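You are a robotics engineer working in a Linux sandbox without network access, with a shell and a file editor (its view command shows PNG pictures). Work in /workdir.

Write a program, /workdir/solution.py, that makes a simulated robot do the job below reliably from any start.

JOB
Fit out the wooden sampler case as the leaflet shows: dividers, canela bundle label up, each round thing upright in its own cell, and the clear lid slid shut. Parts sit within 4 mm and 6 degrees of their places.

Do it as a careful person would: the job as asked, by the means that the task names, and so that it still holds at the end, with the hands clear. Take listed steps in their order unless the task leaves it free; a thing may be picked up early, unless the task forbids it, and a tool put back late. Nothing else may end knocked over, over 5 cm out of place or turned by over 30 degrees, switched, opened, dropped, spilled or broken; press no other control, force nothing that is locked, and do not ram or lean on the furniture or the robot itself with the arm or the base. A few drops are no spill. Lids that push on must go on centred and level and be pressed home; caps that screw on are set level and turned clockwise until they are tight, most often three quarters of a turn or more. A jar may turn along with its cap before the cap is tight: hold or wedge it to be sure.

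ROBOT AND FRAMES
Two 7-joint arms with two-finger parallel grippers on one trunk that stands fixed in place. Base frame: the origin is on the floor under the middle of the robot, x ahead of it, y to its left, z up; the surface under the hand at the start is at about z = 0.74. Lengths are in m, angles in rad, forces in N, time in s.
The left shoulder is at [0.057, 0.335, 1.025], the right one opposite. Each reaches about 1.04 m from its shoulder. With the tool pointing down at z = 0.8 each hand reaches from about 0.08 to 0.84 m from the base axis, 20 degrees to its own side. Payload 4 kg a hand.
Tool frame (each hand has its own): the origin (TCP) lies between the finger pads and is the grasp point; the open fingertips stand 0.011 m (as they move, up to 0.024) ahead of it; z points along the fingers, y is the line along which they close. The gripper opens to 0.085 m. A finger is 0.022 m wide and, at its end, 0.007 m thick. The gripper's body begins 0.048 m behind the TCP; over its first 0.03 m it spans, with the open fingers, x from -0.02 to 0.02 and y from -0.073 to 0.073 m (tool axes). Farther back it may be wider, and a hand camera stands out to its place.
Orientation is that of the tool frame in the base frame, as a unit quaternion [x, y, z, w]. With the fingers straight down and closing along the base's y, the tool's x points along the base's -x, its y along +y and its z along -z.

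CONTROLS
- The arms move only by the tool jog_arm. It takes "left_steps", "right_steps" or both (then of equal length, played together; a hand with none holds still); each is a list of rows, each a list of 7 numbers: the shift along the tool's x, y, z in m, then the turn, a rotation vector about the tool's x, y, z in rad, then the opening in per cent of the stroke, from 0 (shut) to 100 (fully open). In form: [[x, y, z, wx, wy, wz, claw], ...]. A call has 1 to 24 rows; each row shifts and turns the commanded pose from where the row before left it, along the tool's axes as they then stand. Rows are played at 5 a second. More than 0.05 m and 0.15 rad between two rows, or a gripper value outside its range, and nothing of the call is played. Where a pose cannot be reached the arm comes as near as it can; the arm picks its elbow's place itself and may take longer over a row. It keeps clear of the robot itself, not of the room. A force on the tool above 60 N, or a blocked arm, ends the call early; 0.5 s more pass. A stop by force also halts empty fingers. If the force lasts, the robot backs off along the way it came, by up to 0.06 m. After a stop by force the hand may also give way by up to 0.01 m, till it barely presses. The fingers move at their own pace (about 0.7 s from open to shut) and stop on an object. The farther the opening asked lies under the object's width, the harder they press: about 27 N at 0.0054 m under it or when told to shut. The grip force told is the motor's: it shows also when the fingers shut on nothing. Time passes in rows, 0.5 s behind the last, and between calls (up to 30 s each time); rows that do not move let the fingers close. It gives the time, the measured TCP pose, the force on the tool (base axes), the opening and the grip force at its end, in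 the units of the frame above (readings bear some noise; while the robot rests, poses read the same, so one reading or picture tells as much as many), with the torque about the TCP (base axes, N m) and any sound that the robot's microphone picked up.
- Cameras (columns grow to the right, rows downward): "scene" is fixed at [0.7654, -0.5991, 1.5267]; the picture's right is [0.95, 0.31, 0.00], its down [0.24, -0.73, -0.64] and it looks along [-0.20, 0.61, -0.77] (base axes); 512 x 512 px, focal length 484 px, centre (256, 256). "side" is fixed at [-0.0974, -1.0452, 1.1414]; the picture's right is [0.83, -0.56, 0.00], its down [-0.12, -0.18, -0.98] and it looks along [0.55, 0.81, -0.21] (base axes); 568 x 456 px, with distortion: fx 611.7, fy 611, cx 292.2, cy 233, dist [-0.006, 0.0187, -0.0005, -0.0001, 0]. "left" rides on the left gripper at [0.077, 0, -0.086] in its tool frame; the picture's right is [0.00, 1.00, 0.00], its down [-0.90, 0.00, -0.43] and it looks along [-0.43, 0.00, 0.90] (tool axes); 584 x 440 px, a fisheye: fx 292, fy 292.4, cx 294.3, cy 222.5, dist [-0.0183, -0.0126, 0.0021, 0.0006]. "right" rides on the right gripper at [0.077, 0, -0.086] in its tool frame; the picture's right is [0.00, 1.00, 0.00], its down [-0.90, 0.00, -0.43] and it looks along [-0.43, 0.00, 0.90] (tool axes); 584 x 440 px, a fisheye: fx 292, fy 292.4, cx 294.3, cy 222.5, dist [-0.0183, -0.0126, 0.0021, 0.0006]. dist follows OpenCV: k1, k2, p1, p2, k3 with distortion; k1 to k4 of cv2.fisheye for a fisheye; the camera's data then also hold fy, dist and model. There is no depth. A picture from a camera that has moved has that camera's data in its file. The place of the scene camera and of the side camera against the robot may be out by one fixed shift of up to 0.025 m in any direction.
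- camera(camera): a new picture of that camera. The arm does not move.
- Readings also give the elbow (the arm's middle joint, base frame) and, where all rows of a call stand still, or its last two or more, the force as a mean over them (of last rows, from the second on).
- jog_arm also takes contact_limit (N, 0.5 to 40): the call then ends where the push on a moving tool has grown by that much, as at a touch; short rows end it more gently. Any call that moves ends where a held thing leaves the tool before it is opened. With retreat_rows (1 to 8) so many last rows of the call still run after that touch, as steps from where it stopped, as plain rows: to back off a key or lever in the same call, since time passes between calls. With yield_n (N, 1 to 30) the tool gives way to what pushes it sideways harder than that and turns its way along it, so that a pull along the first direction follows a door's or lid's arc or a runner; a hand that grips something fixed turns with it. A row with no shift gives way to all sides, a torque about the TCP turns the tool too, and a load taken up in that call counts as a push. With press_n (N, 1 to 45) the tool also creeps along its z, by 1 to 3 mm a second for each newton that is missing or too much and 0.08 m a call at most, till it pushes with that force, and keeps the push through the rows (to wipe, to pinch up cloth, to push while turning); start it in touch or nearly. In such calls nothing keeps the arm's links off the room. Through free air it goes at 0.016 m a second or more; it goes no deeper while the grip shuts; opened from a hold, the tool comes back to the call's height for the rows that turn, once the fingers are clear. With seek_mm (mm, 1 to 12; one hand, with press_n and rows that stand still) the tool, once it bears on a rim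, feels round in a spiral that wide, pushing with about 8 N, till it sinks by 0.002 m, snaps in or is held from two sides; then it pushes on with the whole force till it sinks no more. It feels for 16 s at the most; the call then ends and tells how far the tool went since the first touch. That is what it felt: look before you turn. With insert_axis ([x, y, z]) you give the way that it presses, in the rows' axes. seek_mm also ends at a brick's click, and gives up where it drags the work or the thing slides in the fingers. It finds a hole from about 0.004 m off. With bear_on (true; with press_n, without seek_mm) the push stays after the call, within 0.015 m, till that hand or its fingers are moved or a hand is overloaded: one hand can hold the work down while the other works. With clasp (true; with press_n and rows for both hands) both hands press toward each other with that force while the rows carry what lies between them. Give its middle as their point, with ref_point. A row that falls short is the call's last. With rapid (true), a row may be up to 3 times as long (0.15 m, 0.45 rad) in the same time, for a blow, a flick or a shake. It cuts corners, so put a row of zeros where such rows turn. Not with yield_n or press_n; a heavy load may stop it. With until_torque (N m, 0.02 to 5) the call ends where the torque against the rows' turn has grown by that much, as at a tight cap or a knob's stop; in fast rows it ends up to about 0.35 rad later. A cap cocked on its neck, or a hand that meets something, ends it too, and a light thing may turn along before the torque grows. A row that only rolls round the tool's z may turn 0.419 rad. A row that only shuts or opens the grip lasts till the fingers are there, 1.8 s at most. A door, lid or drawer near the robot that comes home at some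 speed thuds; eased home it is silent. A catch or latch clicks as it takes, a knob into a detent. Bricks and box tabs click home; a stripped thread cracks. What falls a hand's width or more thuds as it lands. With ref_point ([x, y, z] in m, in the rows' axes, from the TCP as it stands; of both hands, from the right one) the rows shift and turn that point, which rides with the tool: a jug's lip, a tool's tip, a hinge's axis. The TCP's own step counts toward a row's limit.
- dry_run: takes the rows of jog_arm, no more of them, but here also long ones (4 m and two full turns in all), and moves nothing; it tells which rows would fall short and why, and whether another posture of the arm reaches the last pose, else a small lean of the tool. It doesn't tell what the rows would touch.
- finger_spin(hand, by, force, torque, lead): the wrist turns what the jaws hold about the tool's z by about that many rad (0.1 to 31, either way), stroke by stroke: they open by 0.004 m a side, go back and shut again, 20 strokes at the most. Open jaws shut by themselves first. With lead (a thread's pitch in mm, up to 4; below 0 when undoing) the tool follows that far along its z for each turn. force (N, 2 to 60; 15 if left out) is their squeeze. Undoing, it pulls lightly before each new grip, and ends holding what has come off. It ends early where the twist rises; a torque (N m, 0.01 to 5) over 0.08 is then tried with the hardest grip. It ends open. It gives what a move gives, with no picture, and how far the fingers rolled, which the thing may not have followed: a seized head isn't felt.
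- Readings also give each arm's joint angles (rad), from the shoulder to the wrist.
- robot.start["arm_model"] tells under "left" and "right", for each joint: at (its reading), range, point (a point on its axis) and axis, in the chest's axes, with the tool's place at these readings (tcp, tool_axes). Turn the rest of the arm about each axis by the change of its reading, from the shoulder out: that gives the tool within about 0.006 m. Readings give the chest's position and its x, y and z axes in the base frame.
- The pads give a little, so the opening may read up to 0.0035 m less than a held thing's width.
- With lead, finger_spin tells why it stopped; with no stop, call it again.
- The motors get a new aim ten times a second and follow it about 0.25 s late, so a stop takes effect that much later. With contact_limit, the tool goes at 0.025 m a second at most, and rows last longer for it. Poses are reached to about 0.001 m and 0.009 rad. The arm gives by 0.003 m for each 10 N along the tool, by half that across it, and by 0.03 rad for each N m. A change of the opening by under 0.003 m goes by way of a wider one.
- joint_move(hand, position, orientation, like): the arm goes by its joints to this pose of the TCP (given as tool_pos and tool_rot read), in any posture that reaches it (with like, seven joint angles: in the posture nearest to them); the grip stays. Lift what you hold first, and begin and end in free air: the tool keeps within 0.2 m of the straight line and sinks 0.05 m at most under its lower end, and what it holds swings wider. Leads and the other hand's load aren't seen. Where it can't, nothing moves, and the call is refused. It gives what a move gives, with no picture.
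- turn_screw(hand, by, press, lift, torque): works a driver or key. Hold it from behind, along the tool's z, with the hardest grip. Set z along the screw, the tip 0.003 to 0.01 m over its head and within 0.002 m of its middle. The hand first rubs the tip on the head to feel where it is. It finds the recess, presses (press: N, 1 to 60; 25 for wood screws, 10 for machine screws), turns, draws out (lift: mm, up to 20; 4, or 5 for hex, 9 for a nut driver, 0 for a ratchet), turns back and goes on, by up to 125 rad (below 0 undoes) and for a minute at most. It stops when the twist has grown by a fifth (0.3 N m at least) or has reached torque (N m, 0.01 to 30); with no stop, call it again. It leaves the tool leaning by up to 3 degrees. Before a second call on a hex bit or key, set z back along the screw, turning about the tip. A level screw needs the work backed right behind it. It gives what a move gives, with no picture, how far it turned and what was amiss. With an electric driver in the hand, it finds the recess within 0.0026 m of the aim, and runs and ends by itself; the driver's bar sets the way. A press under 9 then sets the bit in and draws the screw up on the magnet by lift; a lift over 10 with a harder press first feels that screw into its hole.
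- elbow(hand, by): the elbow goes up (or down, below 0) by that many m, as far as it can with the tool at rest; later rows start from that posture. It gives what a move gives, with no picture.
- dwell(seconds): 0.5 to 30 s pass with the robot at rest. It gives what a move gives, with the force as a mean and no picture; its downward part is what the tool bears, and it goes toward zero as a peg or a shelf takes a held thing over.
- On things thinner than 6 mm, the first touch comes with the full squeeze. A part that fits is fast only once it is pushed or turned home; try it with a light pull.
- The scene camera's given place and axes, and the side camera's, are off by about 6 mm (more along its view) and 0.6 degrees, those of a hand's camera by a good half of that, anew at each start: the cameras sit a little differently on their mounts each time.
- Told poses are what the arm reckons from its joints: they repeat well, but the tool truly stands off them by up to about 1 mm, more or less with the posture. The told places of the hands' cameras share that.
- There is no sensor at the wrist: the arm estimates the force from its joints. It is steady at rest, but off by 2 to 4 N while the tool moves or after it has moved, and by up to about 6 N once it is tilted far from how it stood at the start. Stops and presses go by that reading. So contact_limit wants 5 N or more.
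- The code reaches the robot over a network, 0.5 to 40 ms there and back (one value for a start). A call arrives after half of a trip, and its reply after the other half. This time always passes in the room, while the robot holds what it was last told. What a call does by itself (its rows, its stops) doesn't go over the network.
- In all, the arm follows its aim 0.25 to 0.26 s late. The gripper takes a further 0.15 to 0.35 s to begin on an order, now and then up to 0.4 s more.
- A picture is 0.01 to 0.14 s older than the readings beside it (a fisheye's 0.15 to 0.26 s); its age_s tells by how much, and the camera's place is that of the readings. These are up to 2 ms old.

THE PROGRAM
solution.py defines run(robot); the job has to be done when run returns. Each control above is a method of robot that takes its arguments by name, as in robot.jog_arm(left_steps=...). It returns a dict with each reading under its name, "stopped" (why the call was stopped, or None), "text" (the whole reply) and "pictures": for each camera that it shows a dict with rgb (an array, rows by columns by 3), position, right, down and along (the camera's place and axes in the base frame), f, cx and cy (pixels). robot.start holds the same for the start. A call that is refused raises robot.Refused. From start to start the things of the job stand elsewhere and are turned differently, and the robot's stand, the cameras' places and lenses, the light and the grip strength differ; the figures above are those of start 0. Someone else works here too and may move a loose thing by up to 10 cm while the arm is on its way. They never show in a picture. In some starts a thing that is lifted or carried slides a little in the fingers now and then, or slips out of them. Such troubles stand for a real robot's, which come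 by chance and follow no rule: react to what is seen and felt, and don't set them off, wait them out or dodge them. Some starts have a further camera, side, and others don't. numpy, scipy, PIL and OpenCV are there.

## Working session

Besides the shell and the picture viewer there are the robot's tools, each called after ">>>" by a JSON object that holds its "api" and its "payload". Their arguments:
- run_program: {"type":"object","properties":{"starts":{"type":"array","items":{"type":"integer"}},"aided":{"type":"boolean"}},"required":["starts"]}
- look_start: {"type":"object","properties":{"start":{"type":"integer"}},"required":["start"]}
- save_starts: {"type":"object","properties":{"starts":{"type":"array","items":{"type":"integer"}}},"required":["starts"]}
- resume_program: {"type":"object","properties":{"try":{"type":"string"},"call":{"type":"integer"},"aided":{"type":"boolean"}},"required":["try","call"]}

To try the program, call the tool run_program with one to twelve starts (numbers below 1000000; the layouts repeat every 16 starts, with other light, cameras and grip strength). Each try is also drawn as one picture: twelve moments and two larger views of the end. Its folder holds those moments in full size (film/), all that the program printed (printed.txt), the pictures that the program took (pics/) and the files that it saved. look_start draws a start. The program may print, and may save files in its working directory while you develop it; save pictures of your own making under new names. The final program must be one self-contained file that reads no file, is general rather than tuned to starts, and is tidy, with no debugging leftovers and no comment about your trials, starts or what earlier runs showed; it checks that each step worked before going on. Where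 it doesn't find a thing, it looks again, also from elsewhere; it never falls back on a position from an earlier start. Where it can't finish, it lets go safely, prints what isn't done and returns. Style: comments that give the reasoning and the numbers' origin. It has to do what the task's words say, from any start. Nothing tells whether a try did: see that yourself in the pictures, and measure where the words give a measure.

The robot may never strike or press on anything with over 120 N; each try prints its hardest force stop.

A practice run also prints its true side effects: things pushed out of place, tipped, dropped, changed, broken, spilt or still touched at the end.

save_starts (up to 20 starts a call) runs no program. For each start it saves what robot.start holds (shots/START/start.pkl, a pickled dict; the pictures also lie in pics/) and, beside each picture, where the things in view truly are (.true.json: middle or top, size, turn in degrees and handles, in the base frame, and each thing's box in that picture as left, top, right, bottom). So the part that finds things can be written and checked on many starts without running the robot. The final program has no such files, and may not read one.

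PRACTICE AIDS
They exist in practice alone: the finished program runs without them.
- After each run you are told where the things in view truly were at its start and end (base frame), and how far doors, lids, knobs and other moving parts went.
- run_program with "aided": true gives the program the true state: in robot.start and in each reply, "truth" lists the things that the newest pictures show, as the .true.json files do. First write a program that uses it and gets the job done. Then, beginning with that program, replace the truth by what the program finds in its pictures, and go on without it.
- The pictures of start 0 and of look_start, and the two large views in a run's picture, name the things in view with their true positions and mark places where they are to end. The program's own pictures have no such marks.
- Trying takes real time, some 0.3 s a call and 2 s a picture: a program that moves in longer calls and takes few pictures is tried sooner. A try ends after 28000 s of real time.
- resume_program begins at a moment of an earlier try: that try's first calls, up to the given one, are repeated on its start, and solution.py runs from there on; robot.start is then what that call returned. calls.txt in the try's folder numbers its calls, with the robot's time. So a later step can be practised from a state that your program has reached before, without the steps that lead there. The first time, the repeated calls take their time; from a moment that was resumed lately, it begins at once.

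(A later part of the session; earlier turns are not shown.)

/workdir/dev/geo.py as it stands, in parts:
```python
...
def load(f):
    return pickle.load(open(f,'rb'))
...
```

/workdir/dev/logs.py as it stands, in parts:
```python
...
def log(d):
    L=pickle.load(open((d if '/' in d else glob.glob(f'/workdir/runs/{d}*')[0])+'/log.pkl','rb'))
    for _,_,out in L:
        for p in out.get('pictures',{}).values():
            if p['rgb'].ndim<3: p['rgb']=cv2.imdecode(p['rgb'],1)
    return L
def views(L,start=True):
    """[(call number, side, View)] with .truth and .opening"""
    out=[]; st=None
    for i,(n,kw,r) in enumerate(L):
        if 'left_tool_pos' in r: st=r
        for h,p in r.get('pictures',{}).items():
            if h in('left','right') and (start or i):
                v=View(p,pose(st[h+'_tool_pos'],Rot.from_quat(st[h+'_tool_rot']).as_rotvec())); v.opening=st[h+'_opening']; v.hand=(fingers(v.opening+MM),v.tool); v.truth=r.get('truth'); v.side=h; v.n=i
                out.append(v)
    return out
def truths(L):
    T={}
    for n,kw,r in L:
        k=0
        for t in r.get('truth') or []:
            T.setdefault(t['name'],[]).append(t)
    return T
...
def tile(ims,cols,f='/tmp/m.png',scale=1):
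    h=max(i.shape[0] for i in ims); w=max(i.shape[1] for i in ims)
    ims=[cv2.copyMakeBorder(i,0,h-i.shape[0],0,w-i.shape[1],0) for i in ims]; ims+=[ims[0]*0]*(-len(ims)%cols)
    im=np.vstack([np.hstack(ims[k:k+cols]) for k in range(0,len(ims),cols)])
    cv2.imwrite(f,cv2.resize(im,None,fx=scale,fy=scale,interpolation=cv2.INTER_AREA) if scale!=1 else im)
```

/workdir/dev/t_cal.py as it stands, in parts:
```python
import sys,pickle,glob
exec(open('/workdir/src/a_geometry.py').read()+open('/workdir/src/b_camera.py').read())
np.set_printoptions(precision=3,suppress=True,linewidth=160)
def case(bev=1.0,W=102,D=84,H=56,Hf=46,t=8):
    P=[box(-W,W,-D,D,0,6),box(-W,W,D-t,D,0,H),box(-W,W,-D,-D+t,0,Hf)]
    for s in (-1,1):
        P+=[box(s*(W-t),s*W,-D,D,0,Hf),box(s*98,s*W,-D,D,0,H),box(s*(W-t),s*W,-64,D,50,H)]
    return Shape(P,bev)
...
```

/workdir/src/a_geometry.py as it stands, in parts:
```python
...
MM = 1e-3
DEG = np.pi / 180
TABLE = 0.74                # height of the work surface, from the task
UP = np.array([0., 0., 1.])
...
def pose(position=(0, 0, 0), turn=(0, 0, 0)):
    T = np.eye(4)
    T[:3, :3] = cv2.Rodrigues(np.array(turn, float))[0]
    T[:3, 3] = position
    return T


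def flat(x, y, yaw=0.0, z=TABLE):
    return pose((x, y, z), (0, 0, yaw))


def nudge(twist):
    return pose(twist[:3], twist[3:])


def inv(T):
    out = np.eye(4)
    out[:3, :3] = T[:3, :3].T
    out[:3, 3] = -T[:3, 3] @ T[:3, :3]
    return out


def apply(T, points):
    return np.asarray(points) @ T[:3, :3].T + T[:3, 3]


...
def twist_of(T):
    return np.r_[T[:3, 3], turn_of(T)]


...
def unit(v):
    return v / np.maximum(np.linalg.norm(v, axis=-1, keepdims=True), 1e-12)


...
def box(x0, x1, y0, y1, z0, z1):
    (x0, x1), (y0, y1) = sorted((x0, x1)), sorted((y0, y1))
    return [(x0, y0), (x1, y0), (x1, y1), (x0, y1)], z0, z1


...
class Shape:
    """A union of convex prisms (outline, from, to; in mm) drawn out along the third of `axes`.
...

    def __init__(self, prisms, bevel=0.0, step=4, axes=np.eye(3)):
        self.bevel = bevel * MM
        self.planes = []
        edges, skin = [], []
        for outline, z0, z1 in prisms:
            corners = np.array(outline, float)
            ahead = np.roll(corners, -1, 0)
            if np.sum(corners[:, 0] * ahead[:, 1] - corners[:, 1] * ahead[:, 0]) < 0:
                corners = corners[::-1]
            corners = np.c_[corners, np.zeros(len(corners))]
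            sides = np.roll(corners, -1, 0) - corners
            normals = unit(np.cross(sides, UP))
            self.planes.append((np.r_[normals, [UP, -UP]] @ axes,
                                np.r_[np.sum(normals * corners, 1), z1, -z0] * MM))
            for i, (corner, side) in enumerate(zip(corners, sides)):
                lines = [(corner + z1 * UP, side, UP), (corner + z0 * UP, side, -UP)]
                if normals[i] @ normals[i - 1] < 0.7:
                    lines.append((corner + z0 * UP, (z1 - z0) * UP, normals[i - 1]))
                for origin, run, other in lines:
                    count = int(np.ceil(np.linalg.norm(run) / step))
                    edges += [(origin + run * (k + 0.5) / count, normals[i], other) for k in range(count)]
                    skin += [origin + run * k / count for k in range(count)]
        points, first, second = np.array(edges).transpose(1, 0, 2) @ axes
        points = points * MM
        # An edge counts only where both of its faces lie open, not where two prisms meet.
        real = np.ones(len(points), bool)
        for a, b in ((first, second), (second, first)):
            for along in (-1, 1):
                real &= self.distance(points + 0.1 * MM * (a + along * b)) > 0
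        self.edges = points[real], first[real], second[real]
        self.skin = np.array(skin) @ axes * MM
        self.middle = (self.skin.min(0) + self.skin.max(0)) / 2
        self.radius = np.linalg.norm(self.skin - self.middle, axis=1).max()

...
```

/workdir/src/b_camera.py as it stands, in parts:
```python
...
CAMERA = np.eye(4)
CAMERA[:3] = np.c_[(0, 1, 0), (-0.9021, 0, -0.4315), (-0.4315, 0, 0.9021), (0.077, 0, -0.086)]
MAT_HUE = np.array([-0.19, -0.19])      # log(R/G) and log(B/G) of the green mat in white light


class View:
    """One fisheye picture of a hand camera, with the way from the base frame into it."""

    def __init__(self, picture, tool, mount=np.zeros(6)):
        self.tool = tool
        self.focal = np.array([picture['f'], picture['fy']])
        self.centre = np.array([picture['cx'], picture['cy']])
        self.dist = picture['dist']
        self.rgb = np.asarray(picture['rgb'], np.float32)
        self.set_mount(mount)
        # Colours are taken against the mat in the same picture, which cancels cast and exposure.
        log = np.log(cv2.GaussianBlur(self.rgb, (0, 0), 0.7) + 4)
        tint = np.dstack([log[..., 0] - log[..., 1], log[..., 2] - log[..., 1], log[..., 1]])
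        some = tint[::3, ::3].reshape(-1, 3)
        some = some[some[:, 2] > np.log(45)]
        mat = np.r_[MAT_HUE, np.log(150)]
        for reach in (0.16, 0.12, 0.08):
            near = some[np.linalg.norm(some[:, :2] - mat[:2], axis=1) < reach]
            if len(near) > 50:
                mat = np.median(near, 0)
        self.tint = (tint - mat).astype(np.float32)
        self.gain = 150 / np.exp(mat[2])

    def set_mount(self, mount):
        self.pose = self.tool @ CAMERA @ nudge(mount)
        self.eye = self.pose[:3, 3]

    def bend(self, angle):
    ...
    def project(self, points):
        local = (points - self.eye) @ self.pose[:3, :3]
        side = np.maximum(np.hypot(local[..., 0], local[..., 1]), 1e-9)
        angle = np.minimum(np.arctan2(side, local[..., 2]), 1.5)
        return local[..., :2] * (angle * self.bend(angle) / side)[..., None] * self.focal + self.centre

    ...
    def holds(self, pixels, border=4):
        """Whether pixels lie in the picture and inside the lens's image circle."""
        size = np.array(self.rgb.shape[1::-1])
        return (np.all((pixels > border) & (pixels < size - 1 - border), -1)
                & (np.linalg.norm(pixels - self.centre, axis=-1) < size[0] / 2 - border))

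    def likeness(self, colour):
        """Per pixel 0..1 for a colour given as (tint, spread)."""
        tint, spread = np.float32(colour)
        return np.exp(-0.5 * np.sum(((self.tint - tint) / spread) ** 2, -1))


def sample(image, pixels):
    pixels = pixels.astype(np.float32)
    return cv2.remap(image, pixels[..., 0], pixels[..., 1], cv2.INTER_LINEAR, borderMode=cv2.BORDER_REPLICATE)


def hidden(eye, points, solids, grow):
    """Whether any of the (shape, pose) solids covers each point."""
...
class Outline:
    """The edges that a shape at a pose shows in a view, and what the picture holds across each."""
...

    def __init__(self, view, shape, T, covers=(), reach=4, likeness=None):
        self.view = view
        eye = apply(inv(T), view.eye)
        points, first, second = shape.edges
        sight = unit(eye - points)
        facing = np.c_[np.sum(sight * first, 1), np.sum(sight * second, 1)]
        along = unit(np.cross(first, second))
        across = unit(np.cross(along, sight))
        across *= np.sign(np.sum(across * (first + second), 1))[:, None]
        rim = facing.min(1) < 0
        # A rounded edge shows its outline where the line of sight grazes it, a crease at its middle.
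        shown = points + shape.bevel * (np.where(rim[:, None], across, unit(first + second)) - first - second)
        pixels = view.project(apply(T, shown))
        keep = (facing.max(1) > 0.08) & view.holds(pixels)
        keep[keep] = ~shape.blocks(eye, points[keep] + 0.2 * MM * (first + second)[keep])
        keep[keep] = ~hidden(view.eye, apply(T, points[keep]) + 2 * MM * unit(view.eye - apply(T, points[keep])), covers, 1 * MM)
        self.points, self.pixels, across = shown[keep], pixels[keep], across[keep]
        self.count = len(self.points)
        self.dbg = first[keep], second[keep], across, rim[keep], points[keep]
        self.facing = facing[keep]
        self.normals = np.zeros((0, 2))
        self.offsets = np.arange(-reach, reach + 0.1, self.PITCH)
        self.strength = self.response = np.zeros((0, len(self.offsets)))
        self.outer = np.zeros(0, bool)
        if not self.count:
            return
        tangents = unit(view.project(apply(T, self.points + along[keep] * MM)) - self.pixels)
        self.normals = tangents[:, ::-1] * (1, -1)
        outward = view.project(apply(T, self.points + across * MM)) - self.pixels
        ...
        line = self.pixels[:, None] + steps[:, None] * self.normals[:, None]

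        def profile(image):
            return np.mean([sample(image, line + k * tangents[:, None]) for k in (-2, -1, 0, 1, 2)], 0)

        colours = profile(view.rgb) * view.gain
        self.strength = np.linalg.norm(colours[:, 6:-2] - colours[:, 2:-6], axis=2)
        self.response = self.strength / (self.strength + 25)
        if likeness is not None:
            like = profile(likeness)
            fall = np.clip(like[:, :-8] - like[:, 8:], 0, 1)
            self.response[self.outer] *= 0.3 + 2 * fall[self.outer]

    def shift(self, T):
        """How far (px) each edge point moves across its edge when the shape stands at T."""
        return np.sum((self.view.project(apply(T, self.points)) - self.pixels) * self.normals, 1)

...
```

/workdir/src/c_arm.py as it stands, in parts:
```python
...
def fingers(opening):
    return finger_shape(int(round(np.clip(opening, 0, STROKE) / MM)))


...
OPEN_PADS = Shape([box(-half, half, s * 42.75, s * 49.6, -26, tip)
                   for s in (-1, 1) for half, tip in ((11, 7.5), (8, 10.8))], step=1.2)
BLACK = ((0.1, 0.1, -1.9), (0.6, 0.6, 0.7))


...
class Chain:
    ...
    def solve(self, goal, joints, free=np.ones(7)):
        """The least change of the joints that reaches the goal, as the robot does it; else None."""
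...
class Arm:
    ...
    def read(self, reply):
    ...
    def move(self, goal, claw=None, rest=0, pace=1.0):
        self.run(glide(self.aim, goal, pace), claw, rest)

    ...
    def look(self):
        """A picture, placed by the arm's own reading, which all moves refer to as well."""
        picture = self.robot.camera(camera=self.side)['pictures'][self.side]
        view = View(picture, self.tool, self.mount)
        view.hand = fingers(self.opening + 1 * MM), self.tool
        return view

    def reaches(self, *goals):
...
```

View /tmp/m.png

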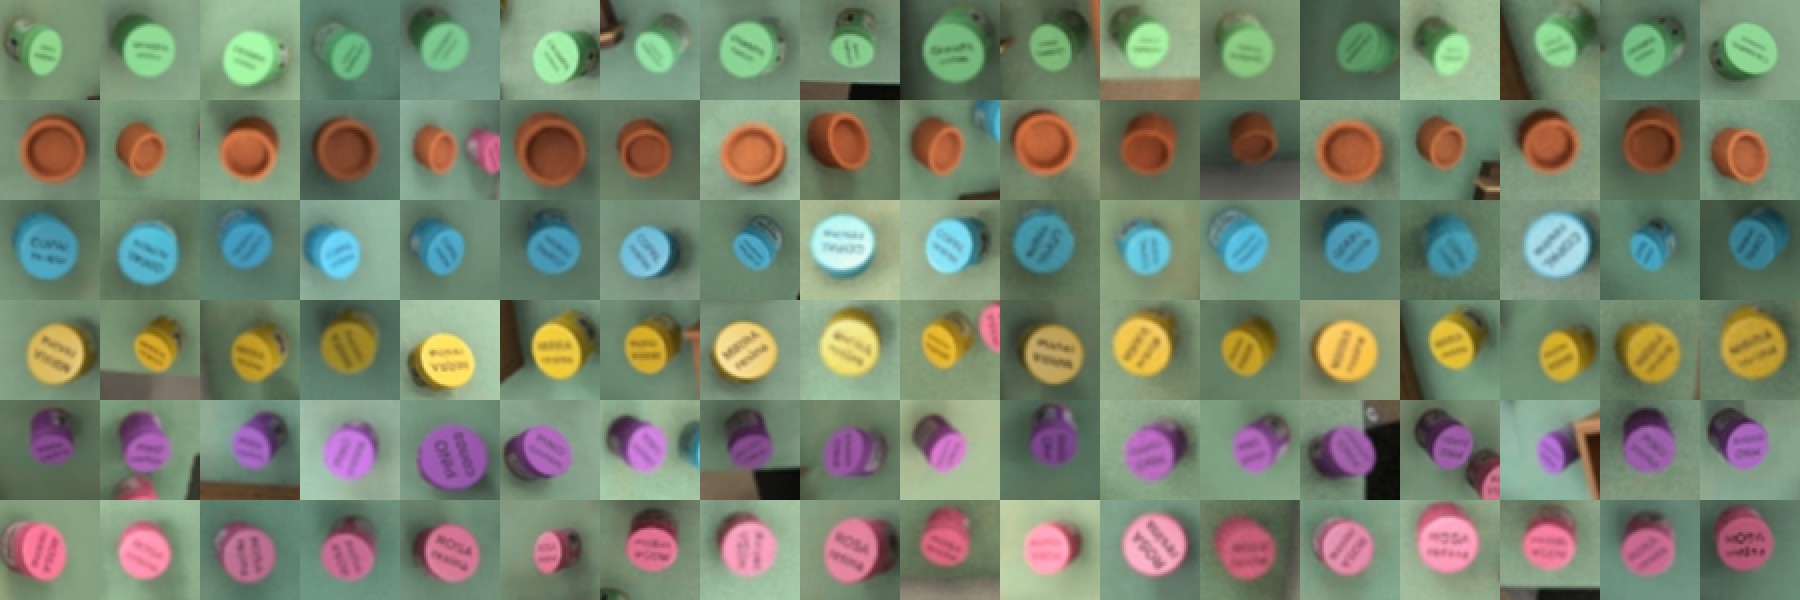

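```bash
cd /workdir; python3 - <<'EOF'
s=open('src/b_camera.py').read()
s=s.replace('''MAT_HUE = np.array([-0.19, -0.19])      # log(R/G) and log(B/G) of the green mat in white light
''','''MAT_HUE = np.array([-0.19, -0.19])      # log(R/G) and log(B/G) of the green mat in white light
# A colour is (tint, spread, gloss). The tint is log(R/G), log(B/G) and log(G) less those of the mat,
# as measured on the things themselves; gloss is how far toward white a highlight may pale it.
GREY = np.float32([0.21, 0.12, 0.3])
MAT = ((0, 0, -0.2), (0.1, 0.09, 0.9), 0)
BLACK = ((0.1, 0.1, -1.9), (0.6, 0.6, 0.7), 0)
''')
s=s.replace('''        """Per pixel 0..1 for a colour given as (tint, spread)."""
        tint, spread = np.float32(colour)
        return np.exp(-0.5 * np.sum(((self.tint - tint) / spread) ** 2, -1))
''','''        """Per pixel, 0 to 1, how well it matches a colour."""
        if colour not in self.matches:
            tint, spread, gloss = np.float32(colour[0]), np.float32(colour[1]), colour[2]
            off, paler = (self.tint - tint) / spread, (GREY - tint) / spread
            off -= np.clip(off @ paler / (paler @ paler + 1e-6), 0, gloss)[..., None] * paler
            self.matches[colour] = np.exp(-0.5 * np.sum(off * off, -1))
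        return self.matches[colour]

    def free(self, solids):
        """Mask of the pixels that show neither the hand nor any of the solids."""
        mask = self.holds(np.indices(self.rgb.shape[:2])[::-1].transpose(1, 2, 0)).astype(np.uint8)
        for shape, T in [self.hand, *solids]:
            for part in shape.parts:
                points = apply(T, part)
                ahead = unit(points - self.eye) @ self.pose[:3, 2] > 0.1
                if ahead.sum() > 2:
                    cv2.fillConvexPoly(mask, cv2.convexHull(np.int32(self.project(points[ahead]))), 0)
        return cv2.erode(mask, np.ones((5, 5))).astype(np.float32)
''')
s=s.replace('''    def __init__(self, picture, tool, mount=np.zeros(6)):
        self.tool = tool
''','''    def __init__(self, picture, tool, mount, gripper):
        self.tool, self.hand = tool, (gripper, tool)
        self.matches = {}
''')
s=s.replace("        self.dbg = first[keep], second[keep], across, rim[keep], points[keep]\n","").replace("        self.facing = facing[keep]\n","")
s=s.replace("reach=4, likeness=None):","reach=4, colour=None):").replace('''        if likeness is not None:
            like = profile(likeness)''','''        if colour:
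            like = profile(view.likeness(colour))''')
s=s.replace('''        keep[keep] = ~hidden(view.eye, apply(T, points[keep]) + 2 * MM * unit(view.eye - apply(T, points[keep])), covers, 1 * MM)
''','''        keep[keep] = ~hidden(view.eye, apply(T, (points + 3 * MM * sight)[keep]), covers, 1 * MM)
''')
open('src/b_camera.py','w').write(s)
s=open('src/a_geometry.py').read()
s=s.replace('''    def __init__(self, prisms, bevel=0.0, step=4, axes=np.eye(3)):
        self.bevel = bevel * MM
        self.planes = []
        edges, skin = [], []
        for outline, z0, z1 in prisms:
''','''    def __init__(self, prisms, bevel=0.0, step=4, axes=np.eye(3), trusted=lambda points: True):
        self.bevel = bevel * MM
        self.planes, self.parts, edges = [], [], []
        for outline, z0, z1 in prisms:
            skin = []
''').replace('''                    skin += [origin + run * k / count for k in range(count)]
''','''                    skin += [origin + run * k / count for k in range(count)]
            self.parts.append(np.array(skin) @ axes * MM)
''').replace('''        points = points * MM
        # An edge counts only where both of its faces lie open, not where two prisms meet.
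        real = np.ones(len(points), bool)
''','''        # An edge counts only where it can be trusted to show, and not where two prisms meet.
        real = np.ones(len(points), bool) & trusted(points)
        points = points * MM
''').replace("self.skin = np.array(skin) @ axes * MM","self.skin = np.concatenate(self.parts)")
open('src/a_geometry.py','w').write(s)
s=open('src/c_arm.py').read()
s=s.replace('''                   for s in (-1, 1) for half, tip in ((11, 7.5), (8, 10.8))], step=1.2)
BLACK = ((0.1, 0.1, -1.9), (0.6, 0.6, 0.7))
''','''                   for s in (-1, 1) for half, tip in ((11, 7.5), (8, 10.8))], step=1.2,
                  trusted=lambda p: (p[:, 2] > 7.4) | ((np.abs(p[:, 1]) < 43) & (p[:, 2] > -22)))
''').replace('''        view = View(picture, self.tool, self.mount)
        view.hand = fingers(self.opening + 1 * MM), self.tool
        return view
''','''        return View(picture, self.tool, self.mount, fingers(self.opening + 1 * MM))
''')
open('src/c_arm.py','w').write(s)
s=open('dev/logs.py').read()
s=s.replace("as_rotvec())); v.opening=st[h+'_opening']; v.hand=(fingers(v.opening+MM),v.tool);","as_rotvec()),np.zeros(6),fingers(st[h+'_opening']+MM)); v.opening=st[h+'_opening'];")
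open('dev/logs.py','w').write(s)
EOF
cat > src/b_fit.py <<'EOF'


# ---------------------------------------------------------------- fitting shapes to pictures

def freedoms(**spans):
    """Twists in a thing's own frame, one per freedom, each as long as the range to be searched."""
    return np.array([np.eye(6)[('x', 'y', 'z', 'roll', 'pitch', 'yaw').index(name)] * span
                     for name, span in spans.items()])


def fit(views, shape, T, twists, colour, covers=(), outer_only=True):
    """Move a shape within the twists' range until its edges lie on those in the views.

    Returns the pose and the share of its visible edges that the pictures bear out.
    """
    def outlines(reach):
        found = [Outline(v, shape, T, [v.hand, *covers], r, colour) for v, r in zip(views, reach)]
        return [o for o in found if o.count]

    # First by vote over a shrinking grid, which neighbouring edges cannot mislead ...
    scales = np.array([v.focal[0] / np.linalg.norm(apply(T, shape.middle) - v.eye) for v in views])
    extent = np.linalg.norm(twists[:, :3].sum(0)) + shape.radius * np.linalg.norm(twists[:, 3:].sum(0))
    grid = np.array(list(itertools.product(np.linspace(-1, 1, 9 if len(twists) < 4 else 7), repeat=len(twists))))
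    size = 1.0
    while size * extent * scales.max() > 3:
        votes = -0.05 * np.sum(grid ** 2, 1)
        seen = outlines(np.ceil(np.minimum(size * extent * scales, 70)) + 2)
        for o in seen:
            use = np.flatnonzero(o.outer | (not outer_only))
            use = use[::1 + len(use) * len(seen) // 400]
            if len(use):
                shifts = o.rates(T, twists * size)[use]
                blur = max(0.7, np.median(np.linalg.norm(shifts, axis=1)) / 7) / o.PITCH
                response = cv2.GaussianBlur(o.response[use] ** 2, (0, 1), blur) * np.sqrt(blur)
                index = np.clip((grid @ shifts.T - o.offsets[0]) / o.PITCH + 0.5, 0, len(o.offsets) - 1)
                votes += response[np.arange(len(use)), index.astype(int)].sum(1)
        T = T @ nudge(grid[votes.argmax()] @ twists * size)
        size /= 3
    # ... then by least squares, heeding stray edges less and less.
    agree = np.zeros(1)
    for within in (2.5, 1.5, 1.0):
        seen = outlines([5] * len(views))
        if not seen:
            break
        rates = np.concatenate([o.rates(T, twists) for o in seen])
        offsets, weights = np.concatenate([o.found(within) for o in seen], 1)
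        use = np.concatenate([o.outer | (not outer_only) for o in seen])
        if use.sum() < 6:
            break
        step = np.zeros(len(twists))
        for _ in range(4):
            w = use * weights / (1 + ((rates @ step - offsets) / (within / 2)) ** 2)
            step = np.linalg.solve(rates.T @ (rates * w[:, None]) + np.eye(len(twists)), rates.T @ (w * offsets))
        T = T @ nudge(step @ twists)
        agree = (weights * (np.abs(rates @ step - offsets) < 1.2))[use]
    return T, agree.mean()


class Overhead:
    """What the views show of a level plane, as a map over an area (x0, x1, y0, y1)."""

    CELL = 3 * MM

    def __init__(self, views, colour, height, area, known=()):
        self.xs, self.ys = np.arange(area[0], area[1], self.CELL), np.arange(area[2], area[3], self.CELL)
        plane = np.stack(np.broadcast_arrays(self.xs[:, None], self.ys[None], TABLE + height), -1)
        total = weight = np.zeros(plane.shape[:2])
        for view in views:
            pixels = view.project(plane)
            # Steep views count far more: they show tops, not sides.
            w = sample(view.free(known), pixels) * np.clip(unit(view.eye - plane)[..., 2], 0, 1) ** 4
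            total, weight = total + w * sample(view.likeness(colour), pixels), weight + w
        self.seen = np.float32(weight > 0.03)
        self.match = np.float32(total / np.maximum(weight, 0.03)) * self.seen

    def sweep(self, face, yaws, allowed=None):
        """Best (score, pose) for a patch of the face's outline that matches inside and not around."""
        half = int((face.radius + np.linalg.norm(face.middle[:2]) + 18 * MM) / self.CELL)
        steps = np.arange(-half, half + 1) * self.CELL
        square = np.stack(np.broadcast_arrays(steps[:, None], steps[None], face.middle[2]), -1)
        best = -1, None
        for yaw in yaws:
            turned = square @ pose(turn=yaw * UP)[:3, :3]
            A, b = face.planes[0]
            distance = (turned @ A[:-2].T - b[:-2]).max(-1)
            inside, around = (np.float32(m / m.sum()) for m in (distance < 0, np.abs(distance - 10 * MM) < 6 * MM))
            sums = [cv2.filter2D(image, -1, kernel, borderType=cv2.BORDER_CONSTANT) for image, kernel in
                    ((self.match, inside), (self.seen, inside), (self.match, around), (self.seen, around))]
            score = sums[0] / np.maximum(sums[1], 0.7) - sums[2] / np.maximum(sums[3], 0.3)
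            if allowed is not None:
                score = score * allowed(self.xs[:, None], self.ys[None])
            i, j = np.unravel_index(score.argmax(), score.shape)
            if score[i, j] > best[0]:
                best = score[i, j], flat(self.xs[i], self.ys[j], yaw)
        return best
EOF
cat > dev/a.py <<'EOF'
from logs import *
import time
WOOD=((0.62,-0.2,-0.6),(0.17,0.2,0.8),0.2)
P=[box(-102,102,-84,84,0,6),box(-102,102,76,84,0,56),box(-102,102,-84,-76,0,46)]
for s in (-1,1): P+=[box(s*94,s*102,-84,84,0,46),box(s*98,s*102,-84,84,0,56),box(s*94,s*102,-64,84,50,56)]
CASE=Shape(P,0.3)
for d in sorted(glob.glob('/workdir/runs/00[78]_*')):
    L=log(d); T=truths(L); V=views(L); t0=time.time()
    m=Overhead(V,MAT,0,(0.15,1.25,-0.75,0.8))
    green=m.match>0.35
    def span(a,counts):
        k=np.flatnonzero(counts>0.3*counts.max()); return a[k[0]],a[k[-1]]
    area=span(m.xs,green.sum(1))+span(m.ys,green.sum(0))
    o=Overhead(V,WOOD,0.05,np.add(area,(-.02,0,0,0)))
    sc,F=o.sweep(Shape([box(-102,102,-84,84,0,50)]),np.arange(0,180,6)*DEG)
    t=T['wooden sampler case'][0]; Tt=flat(*t['centre'][:2],t['yaw']*DEG)
    out=[]
    for k in (0,1):
        F2,q=fit(V,CASE,F@pose(turn=UP*np.pi*k),freedoms(x=.02,y=.02,yaw=8*DEG),WOOD); e=twist_of(inv(Tt)@F2); out.append('%5.1f %5.1f %6.1f q%.2f'%(e[0]*1e3,e[1]*1e3,e[5]/DEG,q))
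    print(d[-2:],np.array(area),np.diff(area)[::2],'%.2f'%sc,(twist_of(inv(Tt)@F)*[1e3,1e3,1,1,1,1/DEG])[[0,1,5]].round(0),out,'%.1f'%(time.time()-t0))
EOF
python3 dev/a.py
```

```text
32 [ 0.375  0.984 -0.435  0.561] [0.609 0.996] 0.68 [-4.  2.  0.] ['  0.9   2.1    0.0 q0.62', '  1.1   0.8 -179.9 q0.56'] 1.3
33 [ 0.375  0.99  -0.39   0.612] [0.615 1.002] 0.65 [  2.   4. 178.] ['  4.2   3.0 -179.9 q0.50', '  4.2   2.6    0.0 q0.53'] 1.2
34 [ 0.375  0.996 -0.495  0.513] [0.621 1.008] 0.62 [  -3.    1. -178.] [' -3.0   0.3  178.8 q0.50', ' -3.1  -0.2   -1.3 q0.55'] 1.2
35 [ 0.279  0.888 -0.483  0.51 ] [0.609 0.993] 0.64 [  -0.    0. -176.] ['  1.8   4.3 -179.4 q0.37', '  0.6   0.8    0.3 q0.39'] 1.2
36 [ 0.324  0.939 -0.435  0.561] [0.615 0.996] 0.62 [  -1.   -1. -179.] [' -0.2  -0.3  179.6 q0.62', ' -0.2  -1.2   -0.0 q0.61'] 1.3
37 [ 0.276  0.9   -0.486  0.516] [0.624 1.002] 0.68 [ -3.  -1. 179.] [' -0.6  -0.4 -179.9 q0.71', ' -0.5  -0.3    0.3 q0.70'] 1.2
38 [ 0.42   1.041 -0.492  0.51 ] [0.621 1.002] 0.57 [ -6.   1. 178.] [' -4.4   2.6  179.3 q0.34', ' -4.5  -1.7   -0.6 q0.40'] 1.1
39 [ 0.276  0.891 -0.483  0.513] [0.615 0.996] 0.72 [ -2.  -1. 180.] [' -0.1   0.6 -179.6 q0.69', ' -0.0   0.2    0.5 q0.65'] 1.3
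40 [ 0.42   1.038 -0.438  0.567] [0.618 1.005] 0.61 [  2.   4. 176.] ['  2.1  -3.2  179.5 q0.46', '  2.5  -3.0   -0.2 q0.51'] 1.2
41 [ 0.324  0.945 -0.435  0.564] [0.621 0.999] 0.67 [  0.  -1. 178.] [' -0.9   0.6 -179.8 q0.60', ' -1.2  -0.9    0.2 q0.68'] 1.2
42 [ 0.372  0.99  -0.387  0.612] [0.618 0.999] 0.65 [  4.   3. 178.] ['  3.6   2.2 -179.3 q0.47', '  3.5   1.6    0.2 q0.45'] 1.3
43 [ 0.375  0.996 -0.489  0.516] [0.621 1.005] 0.65 [ -0.   3. 180.] [' -0.9   3.2 -178.9 q0.48', ' -0.3   2.0    0.2 q0.50'] 1.2
44 [ 0.324  0.942 -0.489  0.513] [0.618 1.002] 0.69 [ 4. -0. -3.] [' -0.3  -0.1   -0.9 q0.52', ' -1.0   0.5  179.7 q0.59'] 1.1
45 [ 0.369  0.993 -0.432  0.561] [0.624 0.993] 0.70 [  0.   1. 179.] ['  1.1   4.0  179.9 q0.64', '  1.2   2.3   -0.3 q0.63'] 1.1
46 [ 0.279  0.894 -0.483  0.513] [0.615 0.996] 0.63 [  2.   3. 179.] [' -2.1   4.1 -179.4 q0.55', ' -2.0   3.3    0.4 q0.54'] 1.2
47 [ 0.375  0.99  -0.438  0.561] [0.615 0.999] 0.63 [-2.  3. -2.] [' -4.2  -1.7   -0.6 q0.54', ' -4.2   4.4  179.5 q0.52'] 1.1
```

```bash
cd /workdir; cat > src/d_things.py <<'EOF'


# ---------------------------------------------------------------- the kit
# Sizes (mm) were measured on the parts. The case's frame is that of the leaflet's view from above:
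# x to the right, y to the back, z up from the table. The lid comes in over the low front wall.

WOOD = ((0.62, -0.2, -0.6), (0.17, 0.2, 0.8), 0.2)
FLOOR, RIB_TOP, LEDGE, RIM = 6 * MM, 27 * MM, 46 * MM, 56 * MM


def case_shape():
    prisms = [box(-102, 102, -84, 84, 0, 6), box(-102, 102, 76, 84, 0, 56), box(-102, 102, -84, -76, 0, 46)]
    for s in (-1, 1):       # side wall up to the ledge, the groove's outer cheek, the lip over the groove
        prisms += [box(s * 94, s * 102, -84, 84, 0, 46), box(s * 98, s * 102, -84, 84, 0, 56),
                   box(s * 94, s * 102, -64, 84, 50, 56)]
    return Shape(prisms, bevel=0.3)


CASE = case_shape()


def calibrate(groups, arms):
    """Find how each hand camera really sits, from the open pads and from the case.

    The pads tie the camera to the tool, the case's level rim of known size fixes its lean.
    `groups` are [views, pose]: views between which the case did not move. Returns the misfit.
    """
    def settle(x):
        for arm, mount in zip(arms, x[:12].reshape(2, 6)):
            arm.mount[:] = mount
        return [T @ flat(*step, z=0) for (_, T), step in zip(groups, x[12:].reshape(-1, 3))]

    def misfits(x):
        poses = settle(x)
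        # The task puts the cameras about 3.5 mm and 0.35 degrees off.
        return np.concatenate([(o.shift(o.view.tool if k is None else poses[k]) - offset) * weight
                               for o, k, offset, weight in edges] + [x[:12] / np.tile(np.repeat([3 * MM, 0.3 * DEG], 3), 2)])

    x = np.r_[arms[0].mount, arms[1].mount, np.zeros(3 * len(groups))]
    for within in (1.5, 1.0) if x.any() else (10, 6, 4, 2.5, 1.5, 1.0):
        edges = []
        for k, T in enumerate(settle(x)):
            for view in groups[k][0]:
                for o, key in ((Outline(view, CASE, T, [view.hand], 2 * within + 2, WOOD), k),
                               (Outline(view, OPEN_PADS, view.tool, (), 2 * within + 2, BLACK), None)):
                    if o.count:
                        offset, weight = o.found(within)
                        edges.append((o, key, offset, weight * o.outer))
        solution = least_squares(misfits, x, loss='cauchy', f_scale=within / 2, x_scale=MM, max_nfev=6)
        x = solution.x
    for group, T in zip(groups, settle(x)):
        group[1] = T
    return solution.cost / sum(weight.sum() for *_, weight in edges)
EOF
python3 - <<'EOF'
s=open('/workdir/src/b_camera.py').read()
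s=s.replace("        self.set_mount(mount)\n","").replace("        self.tool, self.hand = tool, (gripper, tool)\n","        self.tool, self.hand = tool, (gripper, tool)\n        self.mount = mount          # shared with the arm, so a calibration reaches older views too\n")
s=s.replace('''    def set_mount(self, mount):
        self.pose = self.tool @ CAMERA @ nudge(mount)
        self.eye = self.pose[:3, 3]
''','''    @property
    def pose(self):
        return self.tool @ CAMERA @ nudge(self.mount)

    @property
    def eye(self):
        return self.pose[:3, 3]
''').replace("        local = (points - self.eye) @ self.pose[:3, :3]\n","        local = apply(inv(self.pose), points)\n")
open('/workdir/src/b_camera.py','w').write(s)
s=open('/workdir/dev/logs.py').read()
s=s.replace("def views(L,start=True):","class A0:\n    def __init__(s): s.mount=np.zeros(6)\nARMS={'right':A0(),'left':A0()}\ndef views(L,start=True):").replace("np.zeros(6),fingers","ARMS[h].mount,fingers").replace("    out=[]; st=None\n","    out=[]; st=None\n    for a in ARMS.values(): a.mount=np.zeros(6)\n")
open('/workdir/dev/logs.py','w').write(s)
EOF
cat > dev/a.py <<'EOF'
from logs import *
import time
for d in sorted(glob.glob('/workdir/runs/00[78]_*')):
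    L=log(d); T=truths(L); V=views(L); t0=time.time()
    t=T['wooden sampler case'][0]; Tt=flat(*t['centre'][:2],t['yaw']*DEG)
    out=[]; arms=list(ARMS.values())
    for k in (0,1):
        for a in arms: a.mount[:]=0
        F2,q=fit(V,CASE,Tt@pose((.003,.004,0),UP*np.pi*k),freedoms(x=.02,y=.02,yaw=8*DEG),WOOD)
        g=[[V,F2]]; c=calibrate(g,arms); F2,q=fit(V,CASE,g[0][1],freedoms(x=.002,y=.002,yaw=1*DEG),WOOD)
        e=twist_of(inv(Tt)@F2); out.append('%5.1f %5.1f %6.1f c%.3f q%.2f'%(e[0]*1e3,e[1]*1e3,e[5]/DEG,c,q))
        if k==0: m=np.r_[arms[0].mount[:3]*1e3,arms[0].mount[3:]/DEG].round(2)
    print(d[-2:],out,m,'%.1f'%(time.time()-t0))
EOF
python3 dev/a.py
```

```text
32 [' -0.6   0.2   -0.3 c0.033 q0.97', ' -0.4   0.3  179.7 c0.046 q0.85'] [ 0.6  -2.61 -4.68 -0.06  0.2   0.22] 2.2
33 ['  0.0   0.2    0.5 c0.036 q0.92', '  0.0   0.3 -179.5 c0.049 q0.84'] [-0.84 -2.46 -0.98  0.11  0.46 -0.05] 2.2
34 [' -0.2   0.8   -0.3 c0.040 q0.87', ' -0.6   1.8  179.8 c0.062 q0.80'] [-0.51 -2.49  3.36  0.34  0.32  0.02] 2.2
35 ['  0.2   0.4    0.2 c0.037 q0.96', '  0.1   2.3 -179.6 c0.064 q0.88'] [ 2.96  1.45 -8.58  0.31  0.03 -0.01] 2.2
36 ['  0.4   0.1    0.1 c0.034 q0.94', '  0.4   0.1 -179.9 c0.038 q0.89'] [ 1.19 -0.48  0.22 -0.06  0.44 -0.29] 2.3
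37 [' -0.0   0.1    0.2 c0.051 q0.97', '  0.3   1.3 -179.6 c0.079 q0.83'] [-0.56  1.84  0.87  0.19 -0.18  0.05] 2.2
38 ['  0.7   1.2   -0.2 c0.047 q0.95', '  0.7   1.4  179.8 c0.051 q0.91'] [ 5.08  2.24  7.74  0.18  0.32 -0.17] 2.1
39 [' -0.2  -0.6    0.0 c0.051 q0.90', ' -0.1   1.0 -179.8 c0.082 q0.80'] [-0.21  2.39  0.08 -0.26  0.01  0.28] 2.5
40 ['  0.8   0.2   -0.2 c0.041 q0.92', '  0.8   0.1  179.8 c0.047 q0.83'] [ 1.63 -1.67  1.75 -0.05  0.4   0.23] 2.3
41 [' -0.2  -0.0    0.3 c0.041 q0.91', ' -0.1   0.1 -179.6 c0.058 q0.83'] [ 0.1   1.39  1.51 -0.01  0.04  0.29] 2.3
42 ['  1.2   0.5    0.4 c0.042 q0.92', '  1.1   0.5 -179.6 c0.039 q0.90'] [-1.04 -0.16 -5.53  0.23  0.01  0.29] 2.3
43 [' -0.2   0.1   -0.1 c0.036 q0.90', ' -0.2   0.2  180.0 c0.037 q0.87'] [-1.6  -1.02 -2.34  0.09  0.25 -0.17] 2.3
44 [' -0.3  -0.9   -0.1 c0.040 q0.96', ' -0.5  -0.1  179.8 c0.068 q0.84'] [-1.1   0.27  2.38 -0.05  0.46  0.3 ] 2.1
45 ['  0.9   0.5   -0.2 c0.048 q0.91', '  0.6   1.7 -180.0 c0.059 q0.85'] [0.83 3.   0.66 0.02 0.01 0.29] 2.0
46 [' -0.7   0.7    0.3 c0.063 q0.83', ' -0.6   0.9 -179.7 c0.057 q0.83'] [-0.12  0.93 -7.36  0.21 -0.5   0.04] 2.3
47 [' -0.3  -0.8   -0.2 c0.032 q0.94', ' -0.3  -0.6  179.8 c0.061 q0.81'] [ 0.34  0.94 -5.63  0.28  0.03 -0.12] 2.2
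```

```bash
cd /workdir; cat > dev/a.py <<'EOF'
from logs import *
L=log('007_start33'); T=truths(L); V=views(L); arms=list(ARMS.values())
t=T['wooden sampler case'][0]; g=[[V,flat(*t['centre'][:2],t['yaw']*DEG)]]; calibrate(g,arms)
DIV=Shape([box(-92.5,92.5,-2,2,0,24)])
for n in ('plain long divider','slotted long divider'):
    t=T[n][0]; F=flat(*t['centre'][:2],t['yaw']*DEG,0.748)
    for v in V:
        for z,y in((.024,0),(.016,.002),(.016,-.002)):
            P=apply(F,np.c_[np.linspace(-.08,.08,30),np.zeros(30)+y,np.zeros(30)+z]); px=v.project(P)
            if v.holds(px).all() and (y==0 or apply(inv(F),v.eye)[1]*np.sign(y)>.05): print(v.n,v.side,z,y,np.median(sample(v.tint,px[None])[0],0))
import geo
ims=[]
for f in ['div0','div1','div2','bundle0','lid0','tin0']:
    try: ims.append(pickle.load(open(f'/workdir/runs/002_start3/{f}.pkl','rb'))[0]['rgb'][...,::-1])
    except Exception as e: print(e)
tile(ims,3)
EOF
python3 dev/a.py; ls runs/002_start3
```

```text
0 right 0.024 0 [ 0.276 -0.09  -0.175]
0 right 0.016 -0.002 [ 0.46  -0.239 -0.769]
0 left 0.024 0 [ 0.248 -0.08  -0.05 ]
0 left 0.016 -0.002 [ 0.448 -0.231 -0.576]
10 left 0.024 0 [ 0.359 -0.098 -0.048]
10 left 0.016 -0.002 [ 0.432 -0.18  -0.266]
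12 left 0.024 0 [ 0.363 -0.102 -0.06 ]
0 right 0.024 0 [ 0.358 -0.106 -0.193]
0 right 0.016 -0.002 [ 0.435 -0.221 -0.64 ]
0 left 0.024 0 [ 0.312 -0.094 -0.056]
0 left 0.016 -0.002 [ 0.426 -0.216 -0.499]
10 left 0.024 0 [ 0.379 -0.087 -0.022]
10 left 0.016 -0.002 [ 0.411 -0.144 -0.161]
12 left 0.024 0 [ 0.345 -0.09   0.008]
15 right 0.024 0 [ 0.344 -0.078 -0.088]
bundle0.pkl
bundle0.png
calls.txt
case0.pkl
case0.png
case1.pkl
case1.png
case2.pkl
case2.png
case3.pkl
case3.png
div0.pkl
div0.png
div1.pkl
div1.png
div2.pkl
div2.png
div3.pkl
div3.png
film
film.png
leaf0.pkl
leaf0.png
leaf1.pkl
leaf1.png
leaf2.pkl
leaf2.png
leaf3.pkl
leaf3.png
leaf4.pkl
leaf4.png
leaf5.pkl
leaf5.png
leaf6.pkl
leaf6.png
leaf7.pkl
leaf7.png
leaf8.pkl
leaf8.png
leaf_all.pkl
leaf_all.png
lid0.pkl
lid0.png
lid1.pkl
lid1.png
pics
printed.txt
solution.py
tin0.pkl
tin0.png
tin1.pkl
tin1.png
```

View /tmp/m.png

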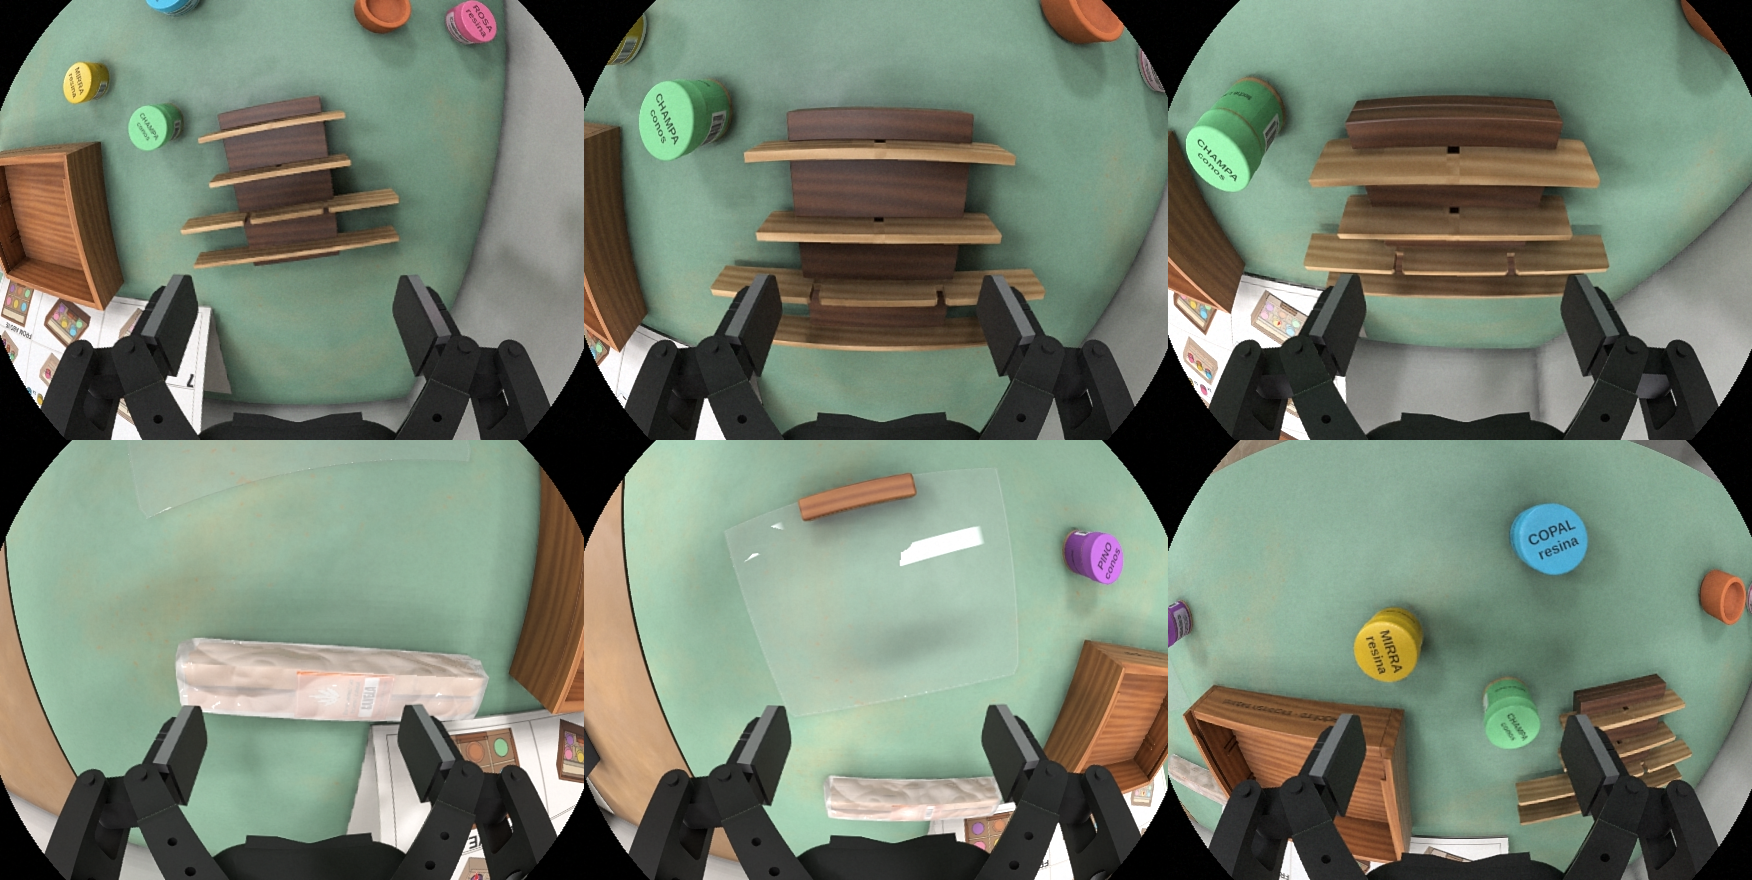

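```bash
cd /workdir; cat > dev/a.py <<'EOF'
from logs import *
ims=[cv2.imread(f'/workdir/runs/002_start3/leaf{i}.png') for i in (1,8)]
print(ims[0].shape)
tile([cv2.resize(i,None,fx=1.5,fy=1.5,interpolation=cv2.INTER_CUBIC) for i in ims],2)
EOF
python3 dev/a.py; ls pics /tmp/*.png
```

```text
(440, 584, 3)
/tmp/a.png
/tmp/b.png
/tmp/c.png
/tmp/d.png
/tmp/m.png
/tmp/m_left0.png
/tmp/m_left1.png
/tmp/m_right0.png
/tmp/m_right1.png
/tmp/m_scene0.png
/tmp/m_scene1.png
/tmp/r_leaf0.png
/tmp/r_leaf1.png
/tmp/r_leaf2.png
/tmp/r_leaf3.png
/tmp/r_leaf4.png
/tmp/r_leaf5.png
/tmp/r_leaf6.png
/tmp/r_leaf7.png
/tmp/r_leaf8.png
/tmp/r_leaf_all.png

pics:
```

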